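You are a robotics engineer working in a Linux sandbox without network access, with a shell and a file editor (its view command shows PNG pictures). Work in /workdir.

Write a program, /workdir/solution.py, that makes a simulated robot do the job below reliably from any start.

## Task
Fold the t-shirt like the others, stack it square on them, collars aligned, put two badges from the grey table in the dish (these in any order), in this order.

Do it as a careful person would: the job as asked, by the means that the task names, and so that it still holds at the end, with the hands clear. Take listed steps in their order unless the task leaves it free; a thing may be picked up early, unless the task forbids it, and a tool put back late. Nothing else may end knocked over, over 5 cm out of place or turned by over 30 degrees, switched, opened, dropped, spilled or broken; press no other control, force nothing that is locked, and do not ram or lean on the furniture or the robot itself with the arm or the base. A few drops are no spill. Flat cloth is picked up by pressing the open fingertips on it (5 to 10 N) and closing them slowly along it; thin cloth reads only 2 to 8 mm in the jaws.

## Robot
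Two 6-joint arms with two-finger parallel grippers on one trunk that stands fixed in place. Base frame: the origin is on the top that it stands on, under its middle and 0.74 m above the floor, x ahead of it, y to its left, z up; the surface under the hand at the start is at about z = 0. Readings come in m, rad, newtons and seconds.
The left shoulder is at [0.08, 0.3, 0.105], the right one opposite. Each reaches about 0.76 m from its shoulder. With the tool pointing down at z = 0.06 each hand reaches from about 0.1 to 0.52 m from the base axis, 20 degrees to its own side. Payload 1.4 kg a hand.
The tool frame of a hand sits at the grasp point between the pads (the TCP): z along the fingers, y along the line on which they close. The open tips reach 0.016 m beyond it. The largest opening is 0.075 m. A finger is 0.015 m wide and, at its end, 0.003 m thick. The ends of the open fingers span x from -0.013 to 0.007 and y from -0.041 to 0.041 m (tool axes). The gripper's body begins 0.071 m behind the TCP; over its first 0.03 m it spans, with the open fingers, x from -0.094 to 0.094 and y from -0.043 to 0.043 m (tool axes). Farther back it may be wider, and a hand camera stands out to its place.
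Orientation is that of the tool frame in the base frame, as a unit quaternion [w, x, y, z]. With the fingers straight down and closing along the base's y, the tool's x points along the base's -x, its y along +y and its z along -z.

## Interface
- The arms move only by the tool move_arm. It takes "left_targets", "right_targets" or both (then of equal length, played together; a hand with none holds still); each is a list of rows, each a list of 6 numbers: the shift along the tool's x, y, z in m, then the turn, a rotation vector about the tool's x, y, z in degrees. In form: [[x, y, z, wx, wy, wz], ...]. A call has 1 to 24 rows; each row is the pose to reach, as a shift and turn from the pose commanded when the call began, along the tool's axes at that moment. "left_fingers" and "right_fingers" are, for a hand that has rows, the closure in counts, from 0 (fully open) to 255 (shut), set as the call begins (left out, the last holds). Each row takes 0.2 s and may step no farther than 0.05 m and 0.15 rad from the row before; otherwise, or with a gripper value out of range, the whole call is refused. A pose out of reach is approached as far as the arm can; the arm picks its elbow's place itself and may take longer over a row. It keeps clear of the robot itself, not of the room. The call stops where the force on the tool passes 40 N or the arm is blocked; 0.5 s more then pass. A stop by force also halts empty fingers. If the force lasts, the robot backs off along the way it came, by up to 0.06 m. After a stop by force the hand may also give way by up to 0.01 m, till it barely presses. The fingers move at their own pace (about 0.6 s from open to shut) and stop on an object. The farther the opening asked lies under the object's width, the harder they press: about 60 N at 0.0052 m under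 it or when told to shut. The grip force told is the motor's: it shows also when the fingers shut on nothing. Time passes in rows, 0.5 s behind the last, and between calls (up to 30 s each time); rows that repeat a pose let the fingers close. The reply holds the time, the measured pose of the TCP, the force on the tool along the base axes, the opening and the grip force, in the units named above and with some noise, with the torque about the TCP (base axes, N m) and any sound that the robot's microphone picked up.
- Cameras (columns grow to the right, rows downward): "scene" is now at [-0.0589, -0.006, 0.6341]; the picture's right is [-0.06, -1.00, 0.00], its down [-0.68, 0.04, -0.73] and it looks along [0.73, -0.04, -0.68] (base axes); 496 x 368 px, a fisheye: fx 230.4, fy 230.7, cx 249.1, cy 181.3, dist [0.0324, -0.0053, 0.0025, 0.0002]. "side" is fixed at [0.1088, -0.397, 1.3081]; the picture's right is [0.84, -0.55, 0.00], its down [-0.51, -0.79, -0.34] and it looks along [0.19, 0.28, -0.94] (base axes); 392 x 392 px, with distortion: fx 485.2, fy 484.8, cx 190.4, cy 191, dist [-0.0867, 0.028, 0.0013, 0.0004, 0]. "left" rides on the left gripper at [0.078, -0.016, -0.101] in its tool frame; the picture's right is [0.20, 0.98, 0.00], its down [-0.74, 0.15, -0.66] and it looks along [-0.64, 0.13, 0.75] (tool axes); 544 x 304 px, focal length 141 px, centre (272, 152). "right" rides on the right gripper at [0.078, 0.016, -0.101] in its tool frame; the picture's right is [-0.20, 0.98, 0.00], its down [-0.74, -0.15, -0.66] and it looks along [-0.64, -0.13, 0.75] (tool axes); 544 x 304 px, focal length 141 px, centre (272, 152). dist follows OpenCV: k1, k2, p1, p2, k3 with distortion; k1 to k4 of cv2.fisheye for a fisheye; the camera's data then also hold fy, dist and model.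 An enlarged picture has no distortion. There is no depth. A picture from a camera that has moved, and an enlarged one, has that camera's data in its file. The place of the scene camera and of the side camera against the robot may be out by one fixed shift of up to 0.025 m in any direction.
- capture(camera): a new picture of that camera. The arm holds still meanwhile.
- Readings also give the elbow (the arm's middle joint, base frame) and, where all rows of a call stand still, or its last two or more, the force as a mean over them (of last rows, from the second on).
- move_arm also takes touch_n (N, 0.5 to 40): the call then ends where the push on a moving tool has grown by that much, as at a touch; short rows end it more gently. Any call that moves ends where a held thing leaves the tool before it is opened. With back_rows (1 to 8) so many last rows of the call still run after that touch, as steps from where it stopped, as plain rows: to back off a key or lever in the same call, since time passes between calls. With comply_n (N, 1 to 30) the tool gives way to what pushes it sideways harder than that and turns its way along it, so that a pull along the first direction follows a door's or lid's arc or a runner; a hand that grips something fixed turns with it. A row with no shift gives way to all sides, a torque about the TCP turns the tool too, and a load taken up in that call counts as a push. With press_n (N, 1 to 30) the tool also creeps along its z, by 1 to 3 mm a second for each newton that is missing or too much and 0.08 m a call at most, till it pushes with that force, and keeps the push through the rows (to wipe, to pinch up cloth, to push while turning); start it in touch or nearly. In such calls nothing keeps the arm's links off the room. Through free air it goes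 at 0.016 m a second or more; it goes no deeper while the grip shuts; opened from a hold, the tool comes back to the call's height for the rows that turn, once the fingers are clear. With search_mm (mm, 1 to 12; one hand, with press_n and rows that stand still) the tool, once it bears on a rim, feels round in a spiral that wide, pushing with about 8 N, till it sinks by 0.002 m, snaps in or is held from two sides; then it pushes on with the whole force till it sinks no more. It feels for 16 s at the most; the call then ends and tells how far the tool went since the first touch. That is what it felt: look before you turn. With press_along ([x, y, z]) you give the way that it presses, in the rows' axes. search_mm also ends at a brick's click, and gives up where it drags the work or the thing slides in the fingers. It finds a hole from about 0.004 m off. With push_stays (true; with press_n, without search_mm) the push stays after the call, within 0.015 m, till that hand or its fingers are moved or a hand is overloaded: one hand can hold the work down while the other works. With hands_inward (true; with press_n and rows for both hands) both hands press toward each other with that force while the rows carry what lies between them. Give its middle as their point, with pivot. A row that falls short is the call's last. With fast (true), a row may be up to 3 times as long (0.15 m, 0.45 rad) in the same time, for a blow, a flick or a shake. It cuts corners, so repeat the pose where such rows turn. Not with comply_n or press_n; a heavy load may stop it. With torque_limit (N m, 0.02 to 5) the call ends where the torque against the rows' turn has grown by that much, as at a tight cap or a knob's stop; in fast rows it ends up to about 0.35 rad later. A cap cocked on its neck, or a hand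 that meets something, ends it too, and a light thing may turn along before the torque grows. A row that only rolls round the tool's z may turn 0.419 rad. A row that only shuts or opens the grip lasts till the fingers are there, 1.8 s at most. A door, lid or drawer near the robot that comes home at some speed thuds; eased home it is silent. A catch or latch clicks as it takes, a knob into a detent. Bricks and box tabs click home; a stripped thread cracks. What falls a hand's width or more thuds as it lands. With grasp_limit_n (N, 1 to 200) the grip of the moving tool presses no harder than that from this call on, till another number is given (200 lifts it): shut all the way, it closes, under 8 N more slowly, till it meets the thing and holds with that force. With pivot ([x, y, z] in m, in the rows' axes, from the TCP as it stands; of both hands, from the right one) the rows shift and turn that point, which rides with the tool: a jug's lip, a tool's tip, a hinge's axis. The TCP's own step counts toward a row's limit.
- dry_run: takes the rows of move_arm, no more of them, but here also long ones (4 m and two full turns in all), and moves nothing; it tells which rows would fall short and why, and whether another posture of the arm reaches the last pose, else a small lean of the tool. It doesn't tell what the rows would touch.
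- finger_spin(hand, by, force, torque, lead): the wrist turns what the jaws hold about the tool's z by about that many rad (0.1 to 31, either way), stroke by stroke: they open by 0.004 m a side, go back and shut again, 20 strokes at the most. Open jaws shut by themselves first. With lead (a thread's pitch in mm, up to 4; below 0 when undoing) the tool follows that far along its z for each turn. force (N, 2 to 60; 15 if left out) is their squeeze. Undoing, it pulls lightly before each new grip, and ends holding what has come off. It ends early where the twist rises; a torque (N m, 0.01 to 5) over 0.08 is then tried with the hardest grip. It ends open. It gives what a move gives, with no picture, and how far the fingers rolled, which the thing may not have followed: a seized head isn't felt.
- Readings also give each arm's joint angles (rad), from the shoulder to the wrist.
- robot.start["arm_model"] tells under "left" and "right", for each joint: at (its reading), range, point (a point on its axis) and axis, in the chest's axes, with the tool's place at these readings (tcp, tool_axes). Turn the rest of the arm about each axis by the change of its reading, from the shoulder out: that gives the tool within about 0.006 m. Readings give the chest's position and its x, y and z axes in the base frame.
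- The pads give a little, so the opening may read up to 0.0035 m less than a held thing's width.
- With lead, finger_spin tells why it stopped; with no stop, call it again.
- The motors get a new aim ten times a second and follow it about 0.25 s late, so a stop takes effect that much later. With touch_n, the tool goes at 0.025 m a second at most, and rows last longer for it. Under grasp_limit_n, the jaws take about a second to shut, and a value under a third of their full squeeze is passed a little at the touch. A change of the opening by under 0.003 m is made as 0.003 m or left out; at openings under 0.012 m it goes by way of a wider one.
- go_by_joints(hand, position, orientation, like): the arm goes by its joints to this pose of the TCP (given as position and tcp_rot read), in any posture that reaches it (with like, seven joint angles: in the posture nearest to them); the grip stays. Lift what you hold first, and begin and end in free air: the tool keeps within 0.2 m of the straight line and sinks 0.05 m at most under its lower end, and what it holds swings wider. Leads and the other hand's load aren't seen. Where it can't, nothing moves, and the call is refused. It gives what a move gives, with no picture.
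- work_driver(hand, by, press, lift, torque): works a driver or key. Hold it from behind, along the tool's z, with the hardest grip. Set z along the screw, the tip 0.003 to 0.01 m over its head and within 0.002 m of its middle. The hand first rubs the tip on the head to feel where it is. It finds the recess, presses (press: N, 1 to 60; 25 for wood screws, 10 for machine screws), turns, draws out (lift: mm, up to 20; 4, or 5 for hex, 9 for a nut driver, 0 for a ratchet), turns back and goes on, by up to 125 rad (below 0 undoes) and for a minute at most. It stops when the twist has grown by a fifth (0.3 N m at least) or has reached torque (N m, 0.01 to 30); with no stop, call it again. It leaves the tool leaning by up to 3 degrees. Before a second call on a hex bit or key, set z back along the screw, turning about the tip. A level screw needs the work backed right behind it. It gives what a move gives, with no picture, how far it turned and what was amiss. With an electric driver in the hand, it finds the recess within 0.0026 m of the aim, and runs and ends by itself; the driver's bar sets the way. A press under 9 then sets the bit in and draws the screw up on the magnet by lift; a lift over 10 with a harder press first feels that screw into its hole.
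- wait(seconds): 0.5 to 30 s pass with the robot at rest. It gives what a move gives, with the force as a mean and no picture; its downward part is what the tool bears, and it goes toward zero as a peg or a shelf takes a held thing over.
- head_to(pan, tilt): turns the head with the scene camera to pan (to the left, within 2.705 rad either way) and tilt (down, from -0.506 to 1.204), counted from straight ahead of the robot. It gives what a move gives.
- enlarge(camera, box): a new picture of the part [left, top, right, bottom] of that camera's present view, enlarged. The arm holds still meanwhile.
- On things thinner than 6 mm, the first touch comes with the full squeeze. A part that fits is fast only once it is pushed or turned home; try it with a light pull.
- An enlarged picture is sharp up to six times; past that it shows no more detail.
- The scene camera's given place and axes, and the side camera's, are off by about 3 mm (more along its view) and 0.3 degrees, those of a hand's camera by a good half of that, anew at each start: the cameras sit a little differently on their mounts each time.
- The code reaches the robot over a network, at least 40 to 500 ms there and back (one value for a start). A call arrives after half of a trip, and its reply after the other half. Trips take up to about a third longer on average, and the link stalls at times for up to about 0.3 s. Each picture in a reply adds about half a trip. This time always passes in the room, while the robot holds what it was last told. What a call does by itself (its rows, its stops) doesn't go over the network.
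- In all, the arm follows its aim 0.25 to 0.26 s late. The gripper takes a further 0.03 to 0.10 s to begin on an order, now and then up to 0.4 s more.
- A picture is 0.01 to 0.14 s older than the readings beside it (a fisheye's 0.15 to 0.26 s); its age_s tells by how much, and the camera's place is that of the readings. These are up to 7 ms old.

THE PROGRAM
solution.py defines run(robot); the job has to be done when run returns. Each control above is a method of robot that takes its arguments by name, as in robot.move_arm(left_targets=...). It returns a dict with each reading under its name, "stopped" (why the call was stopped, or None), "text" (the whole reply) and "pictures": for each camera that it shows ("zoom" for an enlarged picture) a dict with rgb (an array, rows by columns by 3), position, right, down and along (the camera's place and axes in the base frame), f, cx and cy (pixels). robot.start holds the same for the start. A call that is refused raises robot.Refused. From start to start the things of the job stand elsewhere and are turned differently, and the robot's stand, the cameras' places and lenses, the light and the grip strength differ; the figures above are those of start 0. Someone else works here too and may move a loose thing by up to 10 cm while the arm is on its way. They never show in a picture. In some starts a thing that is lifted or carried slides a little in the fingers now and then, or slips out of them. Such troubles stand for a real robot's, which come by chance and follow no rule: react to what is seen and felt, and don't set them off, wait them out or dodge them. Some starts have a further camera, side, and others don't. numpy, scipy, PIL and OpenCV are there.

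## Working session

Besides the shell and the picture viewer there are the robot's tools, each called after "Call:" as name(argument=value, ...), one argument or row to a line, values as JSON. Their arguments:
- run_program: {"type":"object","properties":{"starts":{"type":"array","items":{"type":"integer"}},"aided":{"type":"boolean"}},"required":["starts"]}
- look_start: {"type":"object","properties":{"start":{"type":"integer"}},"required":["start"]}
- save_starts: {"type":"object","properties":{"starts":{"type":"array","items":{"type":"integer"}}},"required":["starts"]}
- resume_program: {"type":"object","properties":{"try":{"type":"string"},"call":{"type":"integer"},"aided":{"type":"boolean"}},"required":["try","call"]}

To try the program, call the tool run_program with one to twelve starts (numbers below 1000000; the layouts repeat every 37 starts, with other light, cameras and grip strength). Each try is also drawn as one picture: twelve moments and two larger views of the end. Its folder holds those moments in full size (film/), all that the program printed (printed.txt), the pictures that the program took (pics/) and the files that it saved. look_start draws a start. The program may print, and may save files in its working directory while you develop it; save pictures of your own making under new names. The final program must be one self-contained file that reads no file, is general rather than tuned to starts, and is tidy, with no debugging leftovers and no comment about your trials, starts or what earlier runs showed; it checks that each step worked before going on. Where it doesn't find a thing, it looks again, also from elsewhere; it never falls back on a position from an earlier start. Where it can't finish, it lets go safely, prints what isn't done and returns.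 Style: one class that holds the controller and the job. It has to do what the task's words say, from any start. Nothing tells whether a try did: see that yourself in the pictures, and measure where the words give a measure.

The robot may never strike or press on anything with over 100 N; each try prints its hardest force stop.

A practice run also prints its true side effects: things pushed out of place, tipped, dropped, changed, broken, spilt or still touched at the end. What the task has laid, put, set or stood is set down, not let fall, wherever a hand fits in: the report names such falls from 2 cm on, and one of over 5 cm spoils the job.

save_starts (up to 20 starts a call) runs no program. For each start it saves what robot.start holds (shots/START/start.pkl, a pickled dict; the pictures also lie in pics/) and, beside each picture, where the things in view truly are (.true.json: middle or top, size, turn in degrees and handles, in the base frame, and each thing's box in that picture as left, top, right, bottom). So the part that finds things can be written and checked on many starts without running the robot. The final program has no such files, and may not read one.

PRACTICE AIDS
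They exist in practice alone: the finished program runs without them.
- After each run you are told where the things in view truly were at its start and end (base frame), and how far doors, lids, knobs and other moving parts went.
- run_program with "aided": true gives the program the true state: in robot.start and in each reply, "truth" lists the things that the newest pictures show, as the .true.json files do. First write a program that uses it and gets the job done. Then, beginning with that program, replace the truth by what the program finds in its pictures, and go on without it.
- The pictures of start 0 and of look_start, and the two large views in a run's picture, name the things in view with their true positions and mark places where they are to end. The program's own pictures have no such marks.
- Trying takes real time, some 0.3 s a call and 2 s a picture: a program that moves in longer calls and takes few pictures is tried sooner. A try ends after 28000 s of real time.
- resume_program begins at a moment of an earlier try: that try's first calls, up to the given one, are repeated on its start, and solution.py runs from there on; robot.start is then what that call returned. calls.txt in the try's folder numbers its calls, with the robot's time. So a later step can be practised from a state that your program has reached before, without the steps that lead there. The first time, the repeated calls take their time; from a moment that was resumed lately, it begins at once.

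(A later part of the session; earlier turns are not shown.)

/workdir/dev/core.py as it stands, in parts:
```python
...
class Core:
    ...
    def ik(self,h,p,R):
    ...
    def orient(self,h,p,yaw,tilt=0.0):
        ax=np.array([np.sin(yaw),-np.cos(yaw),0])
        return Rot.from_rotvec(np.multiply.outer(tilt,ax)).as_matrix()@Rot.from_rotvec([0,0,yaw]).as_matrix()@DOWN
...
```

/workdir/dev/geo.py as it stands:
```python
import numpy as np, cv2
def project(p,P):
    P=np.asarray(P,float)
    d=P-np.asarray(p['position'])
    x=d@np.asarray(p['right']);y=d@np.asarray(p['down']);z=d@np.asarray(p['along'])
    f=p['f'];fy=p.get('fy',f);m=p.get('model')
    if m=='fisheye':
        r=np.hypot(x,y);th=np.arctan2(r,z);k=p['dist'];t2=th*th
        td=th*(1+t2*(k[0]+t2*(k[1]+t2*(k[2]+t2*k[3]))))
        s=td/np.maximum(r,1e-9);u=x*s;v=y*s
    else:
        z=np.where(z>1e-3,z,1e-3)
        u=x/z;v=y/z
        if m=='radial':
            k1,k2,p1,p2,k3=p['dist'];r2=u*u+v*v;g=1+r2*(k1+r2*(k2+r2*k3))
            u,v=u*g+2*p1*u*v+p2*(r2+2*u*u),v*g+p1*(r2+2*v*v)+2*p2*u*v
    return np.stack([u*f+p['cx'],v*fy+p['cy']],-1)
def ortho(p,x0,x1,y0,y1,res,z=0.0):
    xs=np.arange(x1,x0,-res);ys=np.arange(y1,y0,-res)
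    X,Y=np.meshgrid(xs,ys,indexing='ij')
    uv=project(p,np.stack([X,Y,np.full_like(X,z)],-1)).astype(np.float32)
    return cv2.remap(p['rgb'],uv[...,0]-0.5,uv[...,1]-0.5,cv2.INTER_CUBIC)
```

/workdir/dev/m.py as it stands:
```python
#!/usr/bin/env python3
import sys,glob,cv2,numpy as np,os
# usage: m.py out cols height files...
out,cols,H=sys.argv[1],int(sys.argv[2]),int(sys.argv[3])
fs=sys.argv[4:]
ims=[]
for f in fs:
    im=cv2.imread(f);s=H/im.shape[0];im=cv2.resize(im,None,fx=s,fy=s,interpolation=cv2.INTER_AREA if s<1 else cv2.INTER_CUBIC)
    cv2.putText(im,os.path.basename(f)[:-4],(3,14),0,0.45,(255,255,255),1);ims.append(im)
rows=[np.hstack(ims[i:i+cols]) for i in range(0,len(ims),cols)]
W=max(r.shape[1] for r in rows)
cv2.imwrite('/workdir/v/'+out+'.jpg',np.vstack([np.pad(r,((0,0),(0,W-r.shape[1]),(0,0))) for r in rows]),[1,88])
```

```bash
cd /workdir; ls -ld --time-style=full-iso runs/02[78]*/log.txt; for R in runs/02[78]*; do echo $R; sed 's/np.float64//g' $R/log.txt | cut -c1-230 | grep -v own; done; python3 dev/m.py a 4 380 runs/027*/k0[2-9]*.png runs/028_start{0,23,14}/k01*.png runs/028_start23/k02*.png
```

```text
-rw-r--r-- 1 agent agent 1203 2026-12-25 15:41:44.014769170 +0000 runs/027_start34/log.txt
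-rw-r--r-- 1 agent agent  964 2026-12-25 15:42:41.778771281 +0000 runs/028_start0/log.txt
-rw-r--r-- 1 agent agent 1104 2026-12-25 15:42:39.146771185 +0000 runs/028_start14/log.txt
-rw-r--r-- 1 agent agent 2294 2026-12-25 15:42:36.026771071 +0000 runs/028_start23/log.txt
-rw-r--r-- 1 agent agent  953 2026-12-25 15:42:38.010771143 +0000 runs/028_start28/log.txt
runs/027_start34
[ 121.4|    1] 0.13800000000000007 0.534 0.05 -0.14
[ 121.4|    1] ok [array([1., 0., 0.]), array([-1.,  0., -0.])]
[ 129.2|   17] nip l p[0.511, 0.0223, 0.0195] f[-0.3, 1.1, 4.3] gap0.0000 g41.2 r p[0.5169, -0.1127, 0.0181] f[1.6, -0.2, 3.8] gap0.0022 g58.9
[ 134.8|   44] nip l p[0.5156, 0.0238, 0.0194] f[4.0, -1.8, 5.4] gap0.0038 g59.3
[ 137.3|   59] hem 0.31600000000000006
[ 146.5|   89] [[ 0.288 -0.15 ]
 [ 0.506  0.068]]
runs/028_start0
[   1.6|    3] start [([0.348, 0.476], 109.0), ([0.345, 0.471], 112.0), ([0.349, 0.475], 111.0)] l p[0.3988, 0.2973, 0.1321] f[0.9, 0.1, 0.2] gap0.0750 g0.1
[   1.6|    3] variant 0
[   6.2|    7] pressed [([0.348, 0.476], 109.0), ([0.345, 0.471], 112.0), ([0.349, 0.475], 111.0)] l p[0.3484, 0.4752, 0.0767] f[1.9, 0.9, 2.7] gap0.0750 g0.0
[   8.3|   12] dragged [([0.324, 0.529], 109.0), ([0.32, 0.525], 111.0), ([0.323, 0.531], 110.0)] l p[0.32, 0.5426, 0.0752] f[-2.6, -5.7, 5.6] gap0.0748 g0.0
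[  10.1|   16] turned [([0.324, 0.529], 109.0), ([0.32, 0.525], 111.0), ([0.323, 0.531], 110.0)] l p[0.3278, 0.5512, 0.0746] f[3.5, -0.6, 9.4] gap0.0748 g0.1
[  12.1|   20] left [([0.324, 0.529], 109.0), ([0.32, 0.525], 111.0), ([0.323, 0.531], 110.0)] l p[0.3237, 0.549, 0.1323] f[-4.9, -5.4, -2.0] gap0.0750 g0.0
runs/028_start14
[   1.7|    3] start [([0.259, 0.525], 96.0), ([0.254, 0.518], 99.0), ([0.261, 0.529], 98.0)] l p[0.3987, 0.2971, 0.1326] f[-0.4, -0.4, -0.3] gap0.0750 g0.1
[   1.7|    3] variant 3
[   9.3|   10] pushed [([0.27, 0.499], 101.0), ([0.266, 0.494], 103.0), ([0.271, 0.505], 102.0)] l p[0.2526, 0.6022, 0.021] f[0.8, 4.1, -0.4] gap0.0750 g0.0
[  11.7|   15] pushed [([0.284, 0.42], 103.0), ([0.28, 0.416], 105.0), ([0.286, 0.424], 104.0)] l p[0.2642, 0.5203, 0.0252] f[1.8, 4.9, 0.3] gap0.0750 g0.0
[  13.7|   18] left [([0.284, 0.42], 103.0), ([0.28, 0.416], 105.0), ([0.286, 0.424], 104.0)] l p[0.2574, 0.5387, 0.1233] f[0.9, 0.3, -2.1] gap0.0750 g0.2
runs/028_start23
[   1.6|    2] start [([0.332, 0.513], 82.0), ([0.325, 0.506], 85.0), ([0.331, 0.506], 83.0)] l p[0.3988, 0.2974, 0.132] f[-0.6, -0.6, 0.0] gap0.0749 g0.1
[   1.6|    2] variant 2
[   5.0|    4] stopped: stopped in row 14 (left hand): the arm was blocked (forearm on something outside); the commanded pose is now the measured one
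[   5.0|    4] SHORT left 0.132 ['the left forearm leant on something, up to 37 N', 'hardest press of base, trunk or arm so far: 31 N']
[   6.6|    7] stopped: stopped in row 3 (left hand): the arm was blocked (forearm on something outside); the commanded pose is now the measured one
[   6.6|    7] SHORT left 0.116 ['the left forearm leant on something, up to 13 N', 'hardest press of base, trunk or arm so far: 31 N']
[   6.6|    8] pushed [([0.332, 0.513], 82.0), ([0.325, 0.506], 85.0), ([0.331, 0.506], 83.0)] l p[0.345, 0.6033, 0.136] f[0.6, 0.0, 0.3] gap0.0749 g0.1
[   9.3|   12] stopped: stopped in row 7 (left hand): the force on the tool passed its limit at 69 N (the readings are from after the stop); the commanded pose is now the measured one
[   9.3|   12] SHORT left 0.081 ['hardest press of base, trunk or arm so far: 31 N', 'stops so far: 3, the hardest at 69 N']
[   9.3|   12] pushed [([0.332, 0.514], 82.0), ([0.325, 0.506], 85.0), ([0.331, 0.505], 84.0)] l p[0.3385, 0.5524, 0.0819] f[-2.9, -3.5, 5.1] gap0.0749 g0.0
[  10.7|   14] stopped: stopped in row 3 (left hand): the force on the tool passed its limit at 45 N (the readings are from after the stop); the commanded pose is now the measured one
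[  10.7|   14] SHORT left 0.057 ['hardest press of base, trunk or arm so far: 31 N', 'stops so far: 4, the hardest at 69 N']
[  10.7|   15] left [([0.332, 0.514], 82.0), ([0.325, 0.506], 85.0), ([0.331, 0.505], 84.0)] l p[0.3383, 0.5524, 0.0808] f[-3.2, -1.9, 8.6] gap0.0749 g0.0
runs/028_start28
[   1.5|    3] start [([0.341, 0.493], 83.0), ([0.335, 0.485], 86.0), ([0.341, 0.486], 84.0)] l p[0.3977, 0.297, 0.1354] f[0.1, -0.4, 0.4] gap0.0750 g0.1
[   1.5|    3] variant 1
[   5.5|    7] pressed [([0.341, 0.493], 83.0), ([0.335, 0.485], 86.0), ([0.341, 0.487], 84.0)] l p[0.3409, 0.4866, 0.0738] f[0.3, 0.0, 6.9] gap0.0748 g0.1
[   7.3|   11] dragged [([0.344, 0.534], 83.0), ([0.338, 0.526], 86.0), ([0.341, 0.553], 85.0)] l p[0.3412, 0.5551, 0.0735] f[-1.3, -6.8, 9.8] gap0.0746 g0.1
[   8.7|   14] turned [([0.344, 0.534], 83.0), ([0.338, 0.526], 86.0), ([0.341, 0.554], 85.0)] l p[0.3526, 0.5593, 0.073] f[1.2, -6.7, 12.0] gap0.0744 g0.1
[  10.1|   17] left [([0.344, 0.534], 83.0), ([0.338, 0.527], 86.0), ([0.341, 0.554], 85.0)] l p[0.3524, 0.5634, 0.1236] f[-1.9, -0.5, -1.6] gap0.0750 g0.0
```

View /workdir/v/a.jpg

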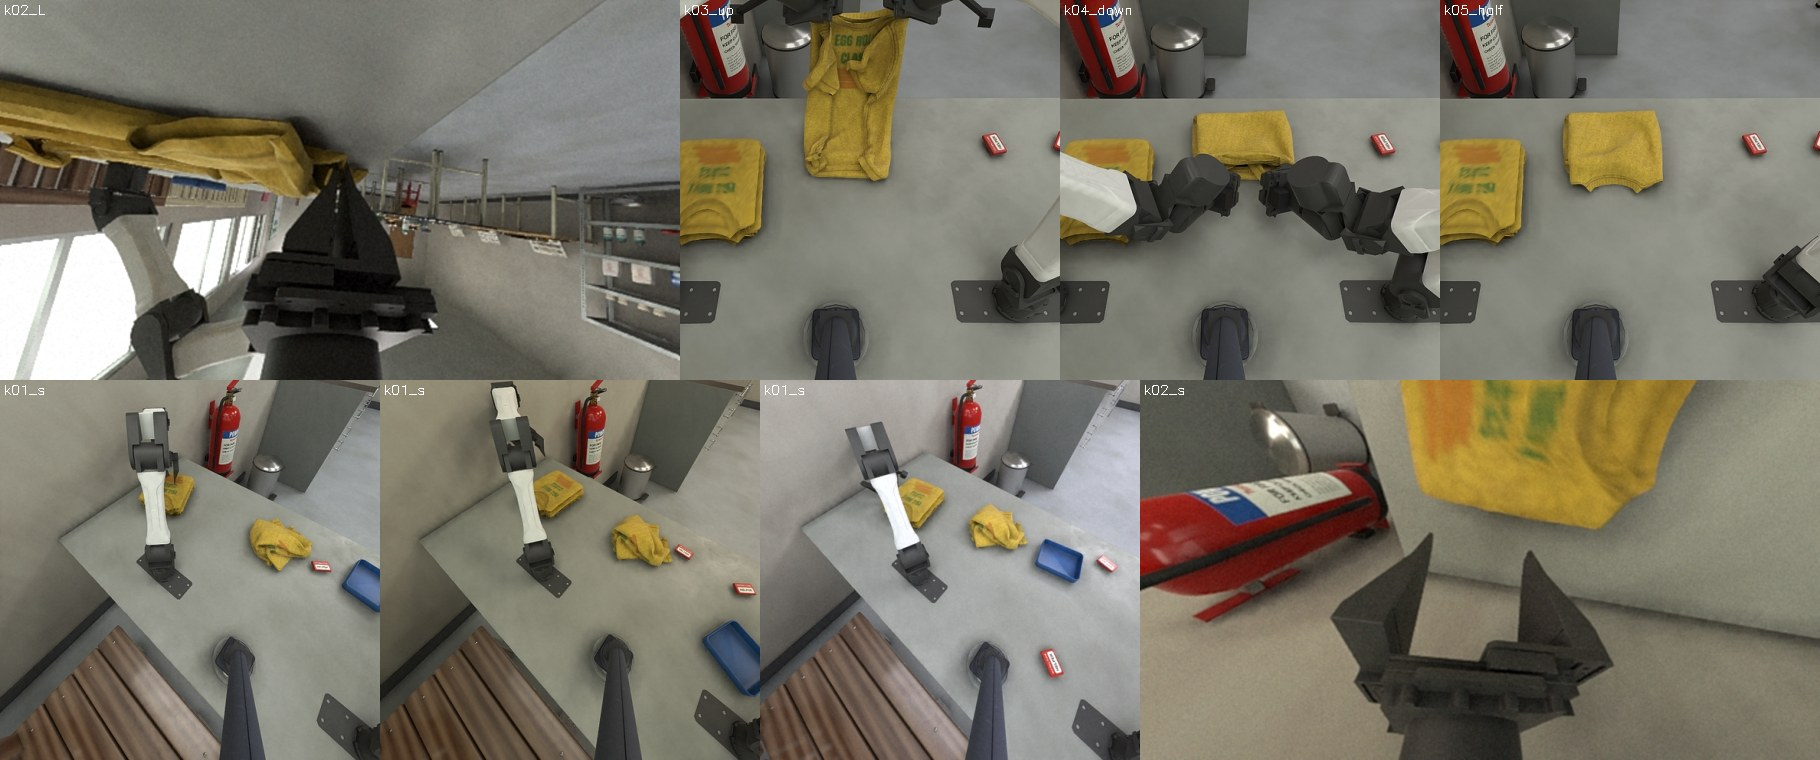

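```bash
cd /workdir; cat dev/t_ik.py dev/cal.py dev/edges.py; python3 - <<'E'
import sys;sys.path.insert(0,'dev')
from core import *
c=Core.__new__(Core)
for z in (0.1,0.15,0.2,0.24,0.28):
    out=[]
    for r in (0.09,0.12,0.15,0.18,0.22,0.26,0.3,0.4,0.5,0.6,0.66):
        p=np.array([0.06+r,0.3,z]);ts=np.arange(-1.2,2,0.02)
        q,room=c.ik('left',p,c.orient('left',p,0.0,ts));ok=(room>0.05)&(np.abs(q[:,0])<0.1)
        out.append('%.2f:%s'%(r,'%d..%d'%tuple(np.degrees([ts[ok].min(),ts[ok].max()])) if ok.any() else '-'))
    print(z,' '.join(out))
E
```

```text
import sys,pickle;sys.path.insert(0,'dev')
from core import *
for i in (0,2,12):
    class R: start=pickle.load(open(f'shots/{i}/start.pkl','rb'))
    c=Core(R)
    for h in HANDS: print(np.round(c.ik(h,c.pos(h),c.rot(h))[0],3),c.state[h+'_joint angles'],c.angles(h))
t=time.time();print(c.lean('left',np.array([0.4,0.1,0.6]),0.0),time.time()-t)
for i in (36,73,110,147,184,221,258,295): print(i,pickle.load(open(f'shots/{i}/start.pkl','rb'))['head pan, tilt'])
import pickle, json, glob, numpy as np, cv2, sys
sys.path.insert(0,'dev')
from geo import *
from scipy.optimize import least_squares
for cam in ('scene','side'):
  allv=[]
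  for i in range(40):
    s=pickle.load(open(f'shots/{i}/start.pkl','rb'));p=s['pictures'][cam]
    th=json.load(open(f'shots/{i}/pics/000_{cam}.true.json'))['things']
    im=p['rgb'].astype(float);out=[]
    for t in th:
        if t['name'] not in('badge','dish') or 'box' not in t:continue
        uv=project(p,t['centre']);b=t['box']
        x0,y0,x1,y1=max(b[0]-12,0),max(b[1]-12,0),b[2]+12,b[3]+12
        r=im[y0:y1,x0:x1]
        m=(r[...,0]>1.35*r[...,1])&(r[...,0]>70) if t['name']=='badge' else (r[...,2]>1.35*r[...,0])&(r[...,2]>40)
        if m.sum()<15: continue
        ys,xs=np.nonzero(m)
        c=np.array([(xs.min()+xs.max())/2+x0+.5,(ys.min()+ys.max())/2+y0+.5])
        J=np.stack([(project(p,np.array(t['centre'])+d*1e-3)-uv)/1e-3 for d in np.eye(3)[:2]],1)
        out.append((t['name'][0],np.round(np.linalg.solve(J,c-uv)*1000).astype(int).tolist(),np.round((np.array([b[0]+b[2],b[1]+b[3]])/2-uv),1).tolist()))
    if i<14 or i>36: print(cam,i,round(p['f']),out)
import pickle,sys,cv2,numpy as np
sys.path.insert(0,'dev')
from core import ortho
ims=[]
for i in range(37):
    s=pickle.load(open(f'shots/{i}/start.pkl','rb'));p=s['pictures']['side' if 'side' in s['pictures'] else 'scene']
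    im=np.ascontiguousarray(ortho(p,-0.25,0.7,-0.85,0.9,0.005)[:,:,::-1])
    for x in (0.5,0.6): cv2.line(im,(0,int((0.7-x)/.005)),(349,int((0.7-x)/.005)),(0,0,255) if x==0.5 else (255,0,0),1)
    cv2.putText(im,str(i),(3,185),0,0.6,(0,255,255),2);ims.append(im)
ims+=[ims[0]*0]*5
cv2.imwrite('v/a.jpg',np.vstack([np.hstack(ims[i:i+6]) for i in range(0,42,6)]),[1,88])
0.1 0.09:-22..24 0.12:-24..34 0.15:-24..45 0.18:-21..58 0.22:-19..75 0.26:-14..75 0.30:-11..79 0.40:0..92 0.50:18..97 0.60:38..105 0.66:52..113
0.15 0.09:12..24 0.12:2..34 0.15:-2..45 0.18:-4..58 0.22:-4..81 0.26:-3..87 0.30:-1..89 0.40:8..99 0.50:24..103 0.60:44..110 0.66:57..113
0.2 0.09:- 0.12:21..34 0.15:16..45 0.18:12..58 0.22:9..82 0.26:9..99 0.30:10..100 0.40:17..107 0.50:32..110 0.60:50..113 0.66:63..113
0.24 0.09:- 0.12:33..34 0.15:27..45 0.18:22..58 0.22:19..82 0.26:18..108 0.30:18..111 0.40:24..113 0.50:38..113 0.60:56..113 0.66:68..113
0.28 0.09:- 0.12:- 0.15:36..45 0.18:33..58 0.22:29..82 0.26:27..113 0.30:27..113 0.40:30..113 0.50:45..113 0.60:61..113 0.66:74..113
```

```bash
cd /workdir; ls; ls dev runs; cat dev/core.py dev/x9.py
```

```text
dev
pics
runs
shots
solution.py
start0
v
dev:
cal.py
core.py
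e1.py
e10.py
e11.py
e12.py
e13.py
e14.py
e15.py
e16.py
e17.py
e18.py
e19.py
e2.py
e20.py
e21.py
e22.py
e3.py
e4.py
e5.py
e6.py
e7.py
e8.py
e9.py
edges.py
geo.py
heap.py
m.py
mont.py
mont2.py
o.py
reach.py
summ.py
summ2.py
t_ik.py
x11.py
x15.py
x9.py

runs:
002_start1
004_start12
005_start12
007_start110
007_start147
007_start36
007_start73
008_start12
008_start20
008_start33
008_start34
008_start6
008_start9
009_start34
010_start34
011_start34
012_start34
013_start34
014_start34
015_start34
016_start34
017_start34
018_start34
019_start34
020_start34
021_start34
022_start34
023_start34
024_start34
025_start34
026_start34
027_start34
028_start0
028_start14
028_start23
028_start28
import time, pickle
import numpy as np, cv2
from scipy.spatial.transform import Rotation as Rot
DOWN=np.diag([-1.0,1.0,-1.0])
HANDS=('left','right')
OTHER={'left':'right','right':'left'}
SIDE={'left':1.0,'right':-1.0}
QLO=np.array([-2.5,-1.536,0.035,-1.536,0.035,-2.059]);QHI=np.array([2.5,2.059,3.054,1.536,3.107,2.059])
def wrap(a): return (a+np.pi)%(2*np.pi)-np.pi
def unit(v):
    v=np.asarray(v,float);return v/max(np.linalg.norm(v),1e-9)
def project(p,P):
    P=np.asarray(P,float)
    d=P-np.asarray(p['position'])
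    x=d@np.asarray(p['right']);y=d@np.asarray(p['down']);z=d@np.asarray(p['along'])
    f=p['f'];fy=p.get('fy',f);m=p.get('model')
    if m=='fisheye':
        r=np.hypot(x,y);th=np.arctan2(r,z);k=p['dist'];t2=th*th
        td=th*(1+t2*(k[0]+t2*(k[1]+t2*(k[2]+t2*k[3]))))
        s=td/np.maximum(r,1e-9);u=x*s;v=y*s
    else:
        z=np.where(z>1e-3,z,1e-3)
        u=x/z;v=y/z
        if m=='radial':
            k1,k2,p1,p2,k3=p['dist'];r2=u*u+v*v;g=1+r2*(k1+r2*(k2+r2*k3))
            u,v=u*g+2*p1*u*v+p2*(r2+2*u*u),v*g+p1*(r2+2*v*v)+2*p2*u*v
    return np.stack([u*f+p['cx'],v*fy+p['cy']],-1)
def ortho(p,x0,x1,y0,y1,res,z=0.0):
    xs=np.arange(x1,x0,-res);ys=np.arange(y1,y0,-res)
    X,Y=np.meshgrid(xs,ys,indexing='ij')
    uv=project(p,np.stack([X,Y,np.full_like(X,z)],-1)).astype(np.float32)
    return cv2.remap(p['rgb'],uv[...,0]-0.5,uv[...,1]-0.5,cv2.INTER_CUBIC)
class Core:
    def __init__(self,robot):
        self.robot=robot
        self.state=dict(robot.start)
        if 'left_position' not in self.state: self.take(robot.wait(seconds=0.5))
        self.t0=time.time();self.views={};self.n=0
    def take(self,r):
        self.state.update({k:v for k,v in r.items() if k!='pictures'})
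        return r
    def log(self,*a):
        with open('log.txt','a') as f: print('[%6.1f|%5.0f]'%(self.state['time_s'],time.time()-self.t0),*a,file=f)
    def pos(self,h): return np.array(self.state[h+'_position'])
    def rot(self,h):
        w,x,y,z=self.state[h+'_tcp_rot']; return Rot.from_quat([x,y,z,w]).as_matrix()
    def gap(self,h): return self.state[h+'_finger_gap']
    def info(self,h):
        s=self.state
        return '%s p%s f%s gap%.4f g%s'%(h[0],s[h+'_position'],s[h+'_force'],s[h+'_finger_gap'],s[h+'_gripper_force'])
    def base(self,h): return np.array([0.06,0.3*SIDE[h],0.0])
    def azim(self,h,p):
        d=np.asarray(p)[:2]-self.base(h)[:2];return np.arctan2(d[1],d[0])
    def ik(self,h,p,R):
        w=np.asarray(p,float)-R@np.array([0.044,0,0.1665])-self.base(h)
        az=np.arctan2(w[...,1],w[...,0]);zero=np.zeros_like(az)
        u=np.stack([np.cos(az),np.sin(az),zero],-1);n=np.stack([-np.sin(az),np.cos(az),zero],-1)
        z=R[...,2];zr=(z*u).sum(-1);zn=(z*n).sum(-1)
        pitch=np.arctan2(zr,-z[...,2])
        r=np.hypot(w[...,0],w[...,1])-0.02-0.0738*np.sin(pitch);v=w[...,2]-0.105+0.0738*np.cos(pitch)
        a,b=0.264,0.2523
        c=(r*r+v*v-a*a-b*b)/(2*a*b);bend=np.arccos(np.clip(c,-1,1))
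        q2=np.arctan2(r,v)-np.arctan2(b*np.sin(bend),a+b*np.cos(bend))
        q4=bend+0.2403
        q5=np.pi-pitch-q2-q4
        a6=u*np.cos(pitch)[...,None]+np.array([0,0,1.0])*np.sin(pitch)[...,None]
        roll=np.arctan2((R[...,1]*a6).sum(-1),-(R[...,0]*a6).sum(-1))
        q=np.stack([az,q2,q4,q5,np.pi/2+np.arcsin(np.clip(zn,-1,1)),roll],-1)
        room=np.minimum(np.minimum(q-QLO,QHI-q).min(-1),np.where(c<1,bend-0.3,-c))
        return q,np.minimum(room,(np.hypot(w[...,0],w[...,1])-0.05)*5)
    def orient(self,h,p,yaw,tilt=0.0):
        ax=np.array([np.sin(yaw),-np.cos(yaw),0])
        return Rot.from_rotvec(np.multiply.outer(tilt,ax)).as_matrix()@Rot.from_rotvec([0,0,yaw]).as_matrix()@DOWN
    def lean(self,h,p,yaw,want=0.0):
        ts=np.arange(-0.6,2.4,0.02)
        room=self.ik(h,p,self.orient(h,p,yaw,ts))[1]
        ok=room>0.06
        if not ok.any(): return ts[np.argmax(room)],False
        return ts[ok][np.argmin(np.abs(ts[ok]-want))],True
    def angles(self,h):
        R=self.rot(h);az=self.azim(h,self.pos(h))
        yaw=np.arctan2(-R[0,1],R[1,1])
        return az+wrap(yaw-az),np.arctan2(R[0,2]*np.cos(yaw)+R[1,2]*np.sin(yaw),-R[2,2])
    def travel(self,paths,speed=0.2,fingers=None,hold=0,**kw):
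        """paths: hand -> list of (point, yaw or None, tilt); equal lengths."""
        fast=kw.get('fast',False)
        step=speed*0.2;turn=0.4 if fast else 0.14
        rows={h:[] for h in paths};cur={}
        for h in paths:
            yaw,tilt=self.angles(h);cur[h]=(self.pos(h),yaw,tilt)
        last={h:(self.pos(h),self.rot(h)) for h in paths}
        fix={h:Rot.from_matrix(self.rot(h)@self.orient(h,*cur[h]).T).as_rotvec() for h in paths}
        for k in range(len(next(iter(paths.values())))):
            goal={};n=1
            for h in paths:
                p,yaw,tilt=paths[h][k];p=np.array(p,float)
                az0,az=self.azim(h,cur[h][0]),self.azim(h,p)
                yaw=cur[h][1]+az-az0 if yaw is None else az+wrap(yaw-az)
                goal[h]=(p,yaw,tilt)
                n=max(n,np.linalg.norm(p-cur[h][0])/step,abs(yaw-cur[h][1])/turn*1.1)
            n=int(np.ceil(n))
            for i in range(1,n+1):
                s=i/n;pose={};m=1
                for h in paths:
                    p,yaw,tilt=[a+(b-a)*s for a,b in zip(cur[h],goal[h])]
                    tilt,ok=self.lean(h,p,yaw,tilt)
                    if not ok: self.log('UNREACHABLE',h,p.round(3),round(yaw,2))
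                    R=self.orient(h,p,yaw,tilt)
                    if k==0: R=Rot.from_rotvec(fix[h]*(1-s)).as_matrix()@R
                    rv=Rot.from_matrix(last[h][1].T@R).as_rotvec()
                    pose[h]=(p,R,rv);m=max(m,int(np.ceil(np.linalg.norm(rv)/turn)))
                for h in paths:
                    p,R,rv=pose[h];p0,R0=last[h]
                    rows[h]+=[(p0+(p-p0)*j/m,R0@Rot.from_rotvec(rv*j/m).as_matrix()) for j in range(1,m+1)]
                    last[h]=(p,R)
            cur=goal
        for h in paths: rows[h]+=[rows[h][-1]]*hold
        return self.play(rows,fingers,**kw)
    def play(self,rows,fingers=None,**kw):
        base={h:(self.pos(h),self.rot(h)) for h in rows}
        N=len(next(iter(rows.values())))
        for s in range(0,N,24):
            a=dict(kw)
            for h in rows:
                p0,R0=base[h]
                a[h+'_targets']=[[float(v) for v in np.r_[R0.T@(p-p0),np.degrees(Rot.from_matrix(R0.T@R).as_rotvec())]] for p,R in rows[h][s:s+24]]
                base[h]=rows[h][s:s+24][-1]
                if fingers and h in fingers: a[h+'_fingers']=int(fingers[h])
            r=self.take(self.robot.move_arm(**a))
            if r['stopped']:
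                if 'touch_n' not in kw: self.log('stopped:',r['stopped'])
                break
        return r
    def still(self,hands,n,fingers=None,**kw):
        a=dict(kw)
        for h in hands:
            a[h+'_targets']=[[0.0]*6]*n
            if fingers is not None: a[h+'_fingers']=int(fingers)
        return self.take(self.robot.move_arm(**a))
    def go(self,h,p,yaw=None,tilt=0.0,fingers=None,**kw):
        return self.travel({h:[(p,yaw,tilt)]},fingers=None if fingers is None else {h:fingers},**kw)
    def cap(self,cam): return self.take(self.robot.capture(camera=cam))['pictures'][cam]
    def zoom(self,cam,box): return self.take(self.robot.enlarge(camera=cam,box=[int(b) for b in box]))['pictures']['zoom']
    def shirt(self):
        for t in self.state.get('truth',[]):
            if t['name']=='yellow t-shirt': return t
    def tr(self):
        t=self.shirt();return 'own %s neck %s open %s'%(t['own_corners'],t['neck'],t['lies_open'])
    def extra(self,r):
        return [l for l in r['text'].split('\n') if not l.startswith(('left_','right_','chest','head','time_s','left joints','right joints'))]
    def fit_yaw(self,h,p,closing):
        """tool yaw that closes the jaws along the azimuth closing, nearest to the arm's plane"""
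        az=self.azim(h,p)
        return az+(closing-np.pi/2-az+np.pi/2)%np.pi-np.pi/2
    def pinch(self,h,xy,yaw,opening=0.04,slow=False,top=0.035):
        f=int(255*(1-opening/0.075))
        self.travel({h:[([*xy,0.10],yaw,0),([*xy,top],yaw,0)]},fingers={h:f})
        r=self.go(h,[*xy,0.0],yaw,speed=0.025,touch_n=5);self.log('touch',self.info(h))
        if slow:
            self.still([h],3,press_n=7)
            self.still([h],3,fingers=255,press_n=7)
        else:
            p,R=self.pos(h),self.rot(h)
            self.play({h:[(p-[0,0,0.004],R)]})
            self.log('pressed',self.info(h))
            self.still([h],3,fingers=255)
        self.log('pinched',self.info(h))

    def head(self,tilt,pan=0.0):
        now=self.state['head pan, tilt']
        if abs(now[1]-tilt)>0.03 or abs(now[0]-pan)>0.03: self.take(self.robot.head_to(pan=pan,tilt=tilt))
        if (pan,tilt) not in self.views: self.views[pan,tilt]=self.cap('scene')
        return self.views[pan,tilt]
    def view(self,pts,tilt,pan=0.0):
        uv=project(self.head(tilt,pan),pts)
        lo=np.clip(uv.min(0),0,[495,367]);hi=np.clip(uv.max(0),1,[496,368])
        return self.zoom('scene',[*lo,*hi])
    def keep(self,tag,pic):
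        self.n+=1
        cv2.imwrite('k%02d_%s.png'%(self.n,tag),pic['rgb'][:,:,::-1])
        pickle.dump((dict(pic),dict(self.state)),open('k%02d_%s.pkl'%(self.n,tag),'wb'))
        self.log(tag,self.tr() if self.shirt() else '')
        return pic
    def look_air(self,tag,yc=0.0):
        return self.keep(tag,self.view([[0.4,yc+y,z] for y in(-0.25,0.25) for z in (0.03,0.72)],0.5))
    def look_table(self,tag,yc=0.0):
        return self.keep(tag,self.view([[x,yc+y,0] for y in(-0.33,0.33) for x in (0.08,0.62)],1.0))
    def own(self): return np.array(self.shirt()['own_corners'])
    def held(self,*hs):
        for h in hs:
            if self.gap(h)<0.0003: raise StopIteration('empty '+h)
    def pinch2(self,pts,opening=0.035,force=6,z0=0.09,mode='press',table=0.0):
        """pts: hand -> (xy, closing azimuth)"""
        f=int(255*(1-opening/0.075));hs=list(pts)
        yaw={h:self.fit_yaw(h,pts[h][0],pts[h][1]) for h in hs}
        self.travel({h:[([*pts[h][0],table+z0],yaw[h],0)] for h in hs},fingers={h:f for h in hs},speed=0.24)
        self.travel({h:[([*pts[h][0],table+0.026],yaw[h],0)] for h in hs},speed=0.15)
        self.still(hs,5,press_n=force);self.log('pressed',*[self.info(h) for h in hs])
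        if mode=='press': self.still(hs,2,fingers=255,press_n=force)
        else: self.still(hs,2,fingers=255)
        self.log('pinched',*[self.info(h) for h in hs])
    def pair(self,pts,yc,width,yaw=None,dx=None,**kw):
        return self.travel({h:[([x+(dx or {}).get(h,0),yc+SIDE[h]*width/2,z],self.azim(h,[0.4,yc+SIDE[h]*width/2]) if yaw is None else yaw[h],0) for x,z in pts] for h in HANDS},**kw)
    def polar(self,h,r,az,z): return self.base(h)+[r*np.cos(az),r*np.sin(az),z]
    def rest(self,h):
        az=0.15 if h=='left' else -1.1
        return (self.polar(h,0.28,az,0.2),az,0.3)
    def arc(self,h,a,b,n=4):
        (ra,aa),(rb,ab)=[(np.linalg.norm((p-self.base(h))[:2]),self.azim(h,p)) for p in (a,b)]
        return [self.polar(h,max(ra+(rb-ra)*s,0.24),aa+(ab-aa)*s,a[2]+(b[2]-a[2])*s) for s in np.arange(1,n)/n]
    def away(self,opening=0.03,hands=HANDS):
        self.still(hands,1,fingers=int(255*(1-opening/0.075)))
        paths={}
        for h in hands:
            up=np.r_[self.pos(h)[:2],0.13];r=self.rest(h)
            paths[h]=[(up,None,0)]+[(p,self.azim(h,p),0.2) for p in self.arc(h,up,r[0],3)]+[r]
        self.travel(paths,speed=0.24)
def rz(a): return Rot.from_rotvec([0,0,a]).as_matrix()
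def about(axis,a): return Rot.from_rotvec(unit(axis)*a).as_matrix()
class X(Core):
    def fix(self,h,p,R):
        az=self.azim(h,p);ts=np.arange(-0.8,2.0,0.02)
        Rs=Rot.from_rotvec(np.outer(ts,[np.sin(az),-np.cos(az),0])).as_matrix()@R
        room=self.ik(h,p,Rs)[1];ok=room>0.06
        if not ok.any():
            self.log('UNREACHABLE',h,np.round(p,3));return Rs[np.argmax(room)]
        return Rs[ok][np.argmin(np.abs(ts[ok]))]
    def move(self,paths,speed=0.2,fingers=None,hold=0,**kw):
        turn=0.28 if kw.get('fast') else 0.14
        rows={h:[] for h in paths};cur={h:(self.pos(h),self.rot(h)) for h in paths};last=dict(cur)
        for k in range(len(next(iter(paths.values())))):
            goal={h:(np.array(paths[h][k][0],float),self.fix(h,*paths[h][k])) for h in paths}
            rv={h:Rot.from_matrix(goal[h][1]@cur[h][1].T).as_rotvec() for h in paths}
            n=int(np.ceil(max(max(np.linalg.norm(goal[h][0]-cur[h][0])/(speed*0.2),np.linalg.norm(rv[h])/turn*1.05,0.01) for h in paths)))
            for i in range(1,n+1):
                pose={};m=1
                for h in paths:
                    p=cur[h][0]+(goal[h][0]-cur[h][0])*i/n
                    R=self.fix(h,p,Rot.from_rotvec(rv[h]*i/n).as_matrix()@cur[h][1])
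                    d=Rot.from_matrix(R@last[h][1].T).as_rotvec();pose[h]=(p,R,d);m=max(m,int(np.ceil(np.linalg.norm(d)/(turn*1.05))))
                for h in paths:
                    p,R,d=pose[h];p0,R0=last[h]
                    rows[h]+=[(p0+(p-p0)*j/m,Rot.from_rotvec(d*j/m).as_matrix()@R0) for j in range(1,m+1)]
                    last[h]=(p,R)
            cur=goal
        for h in paths: rows[h]+=[rows[h][-1]]*hold
        r=self.play(rows,fingers,**kw)
        for h in paths:
            e=np.linalg.norm(self.pos(h)-rows[h][-1][0])
            if e>0.015: self.log('SHORT',h,round(e,3),self.extra(r)[:2])
        return r
    def level(self,h,p,closing):
        yaw=self.fit_yaw(h,p,closing);t,ok=self.lean(h,np.array(p),yaw,0.0)
        return self.orient(h,p,yaw,t)
    def nip(self,h,xy,closing,opening=0.035,top=0.0):
        p=np.array([*xy,top+0.024]);R=self.level(h,p,closing)
        self.move({h:[(p+[0,0,0.07],R)]},fingers={h:255*(1-opening/0.075)},speed=0.3,fast=True)
        self.move({h:[(p,R)]},speed=0.15)
        self.still([h],5,press_n=6);self.still([h],2,fingers=255);self.log('nip',self.info(h));self.held(h)
        return R
    def turn_over(self,h,to,R,height,lean=0.7,end=0.03):
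        a=self.pos(h);b=np.array([*to,end]);d=unit(np.r_[(b-a)[:2],0]);ax=np.cross([0,0,1],d)
        path=[]
        for s in np.linspace(0,1,7)[1:]:
            p=a+(b-a)*(1-np.cos(np.pi*s))/2+[0,0,height*np.sin(np.pi*s)]
            path.append((p,about(ax,lean*s)@R))
        self.move({h:path},speed=0.15)
        self.still([h],1,fingers=int(255*(1-0.025/0.075)))
        R=self.rot(h);self.move({h:[(self.pos(h)-R[:,2]*0.04,R),(self.pos(h)-R[:,2]*0.04+[0,0,0.07],R)]})
    def park(self,h):
        az=0.15 if h=='left' else -0.9;p=self.polar(h,0.28,az,0.18)
        self.move({h:[(q,self.orient(h,q,self.azim(h,q),0.2)) for q in self.arc(h,self.pos(h),p,2)+[p]]},speed=0.35,fast=True)
```

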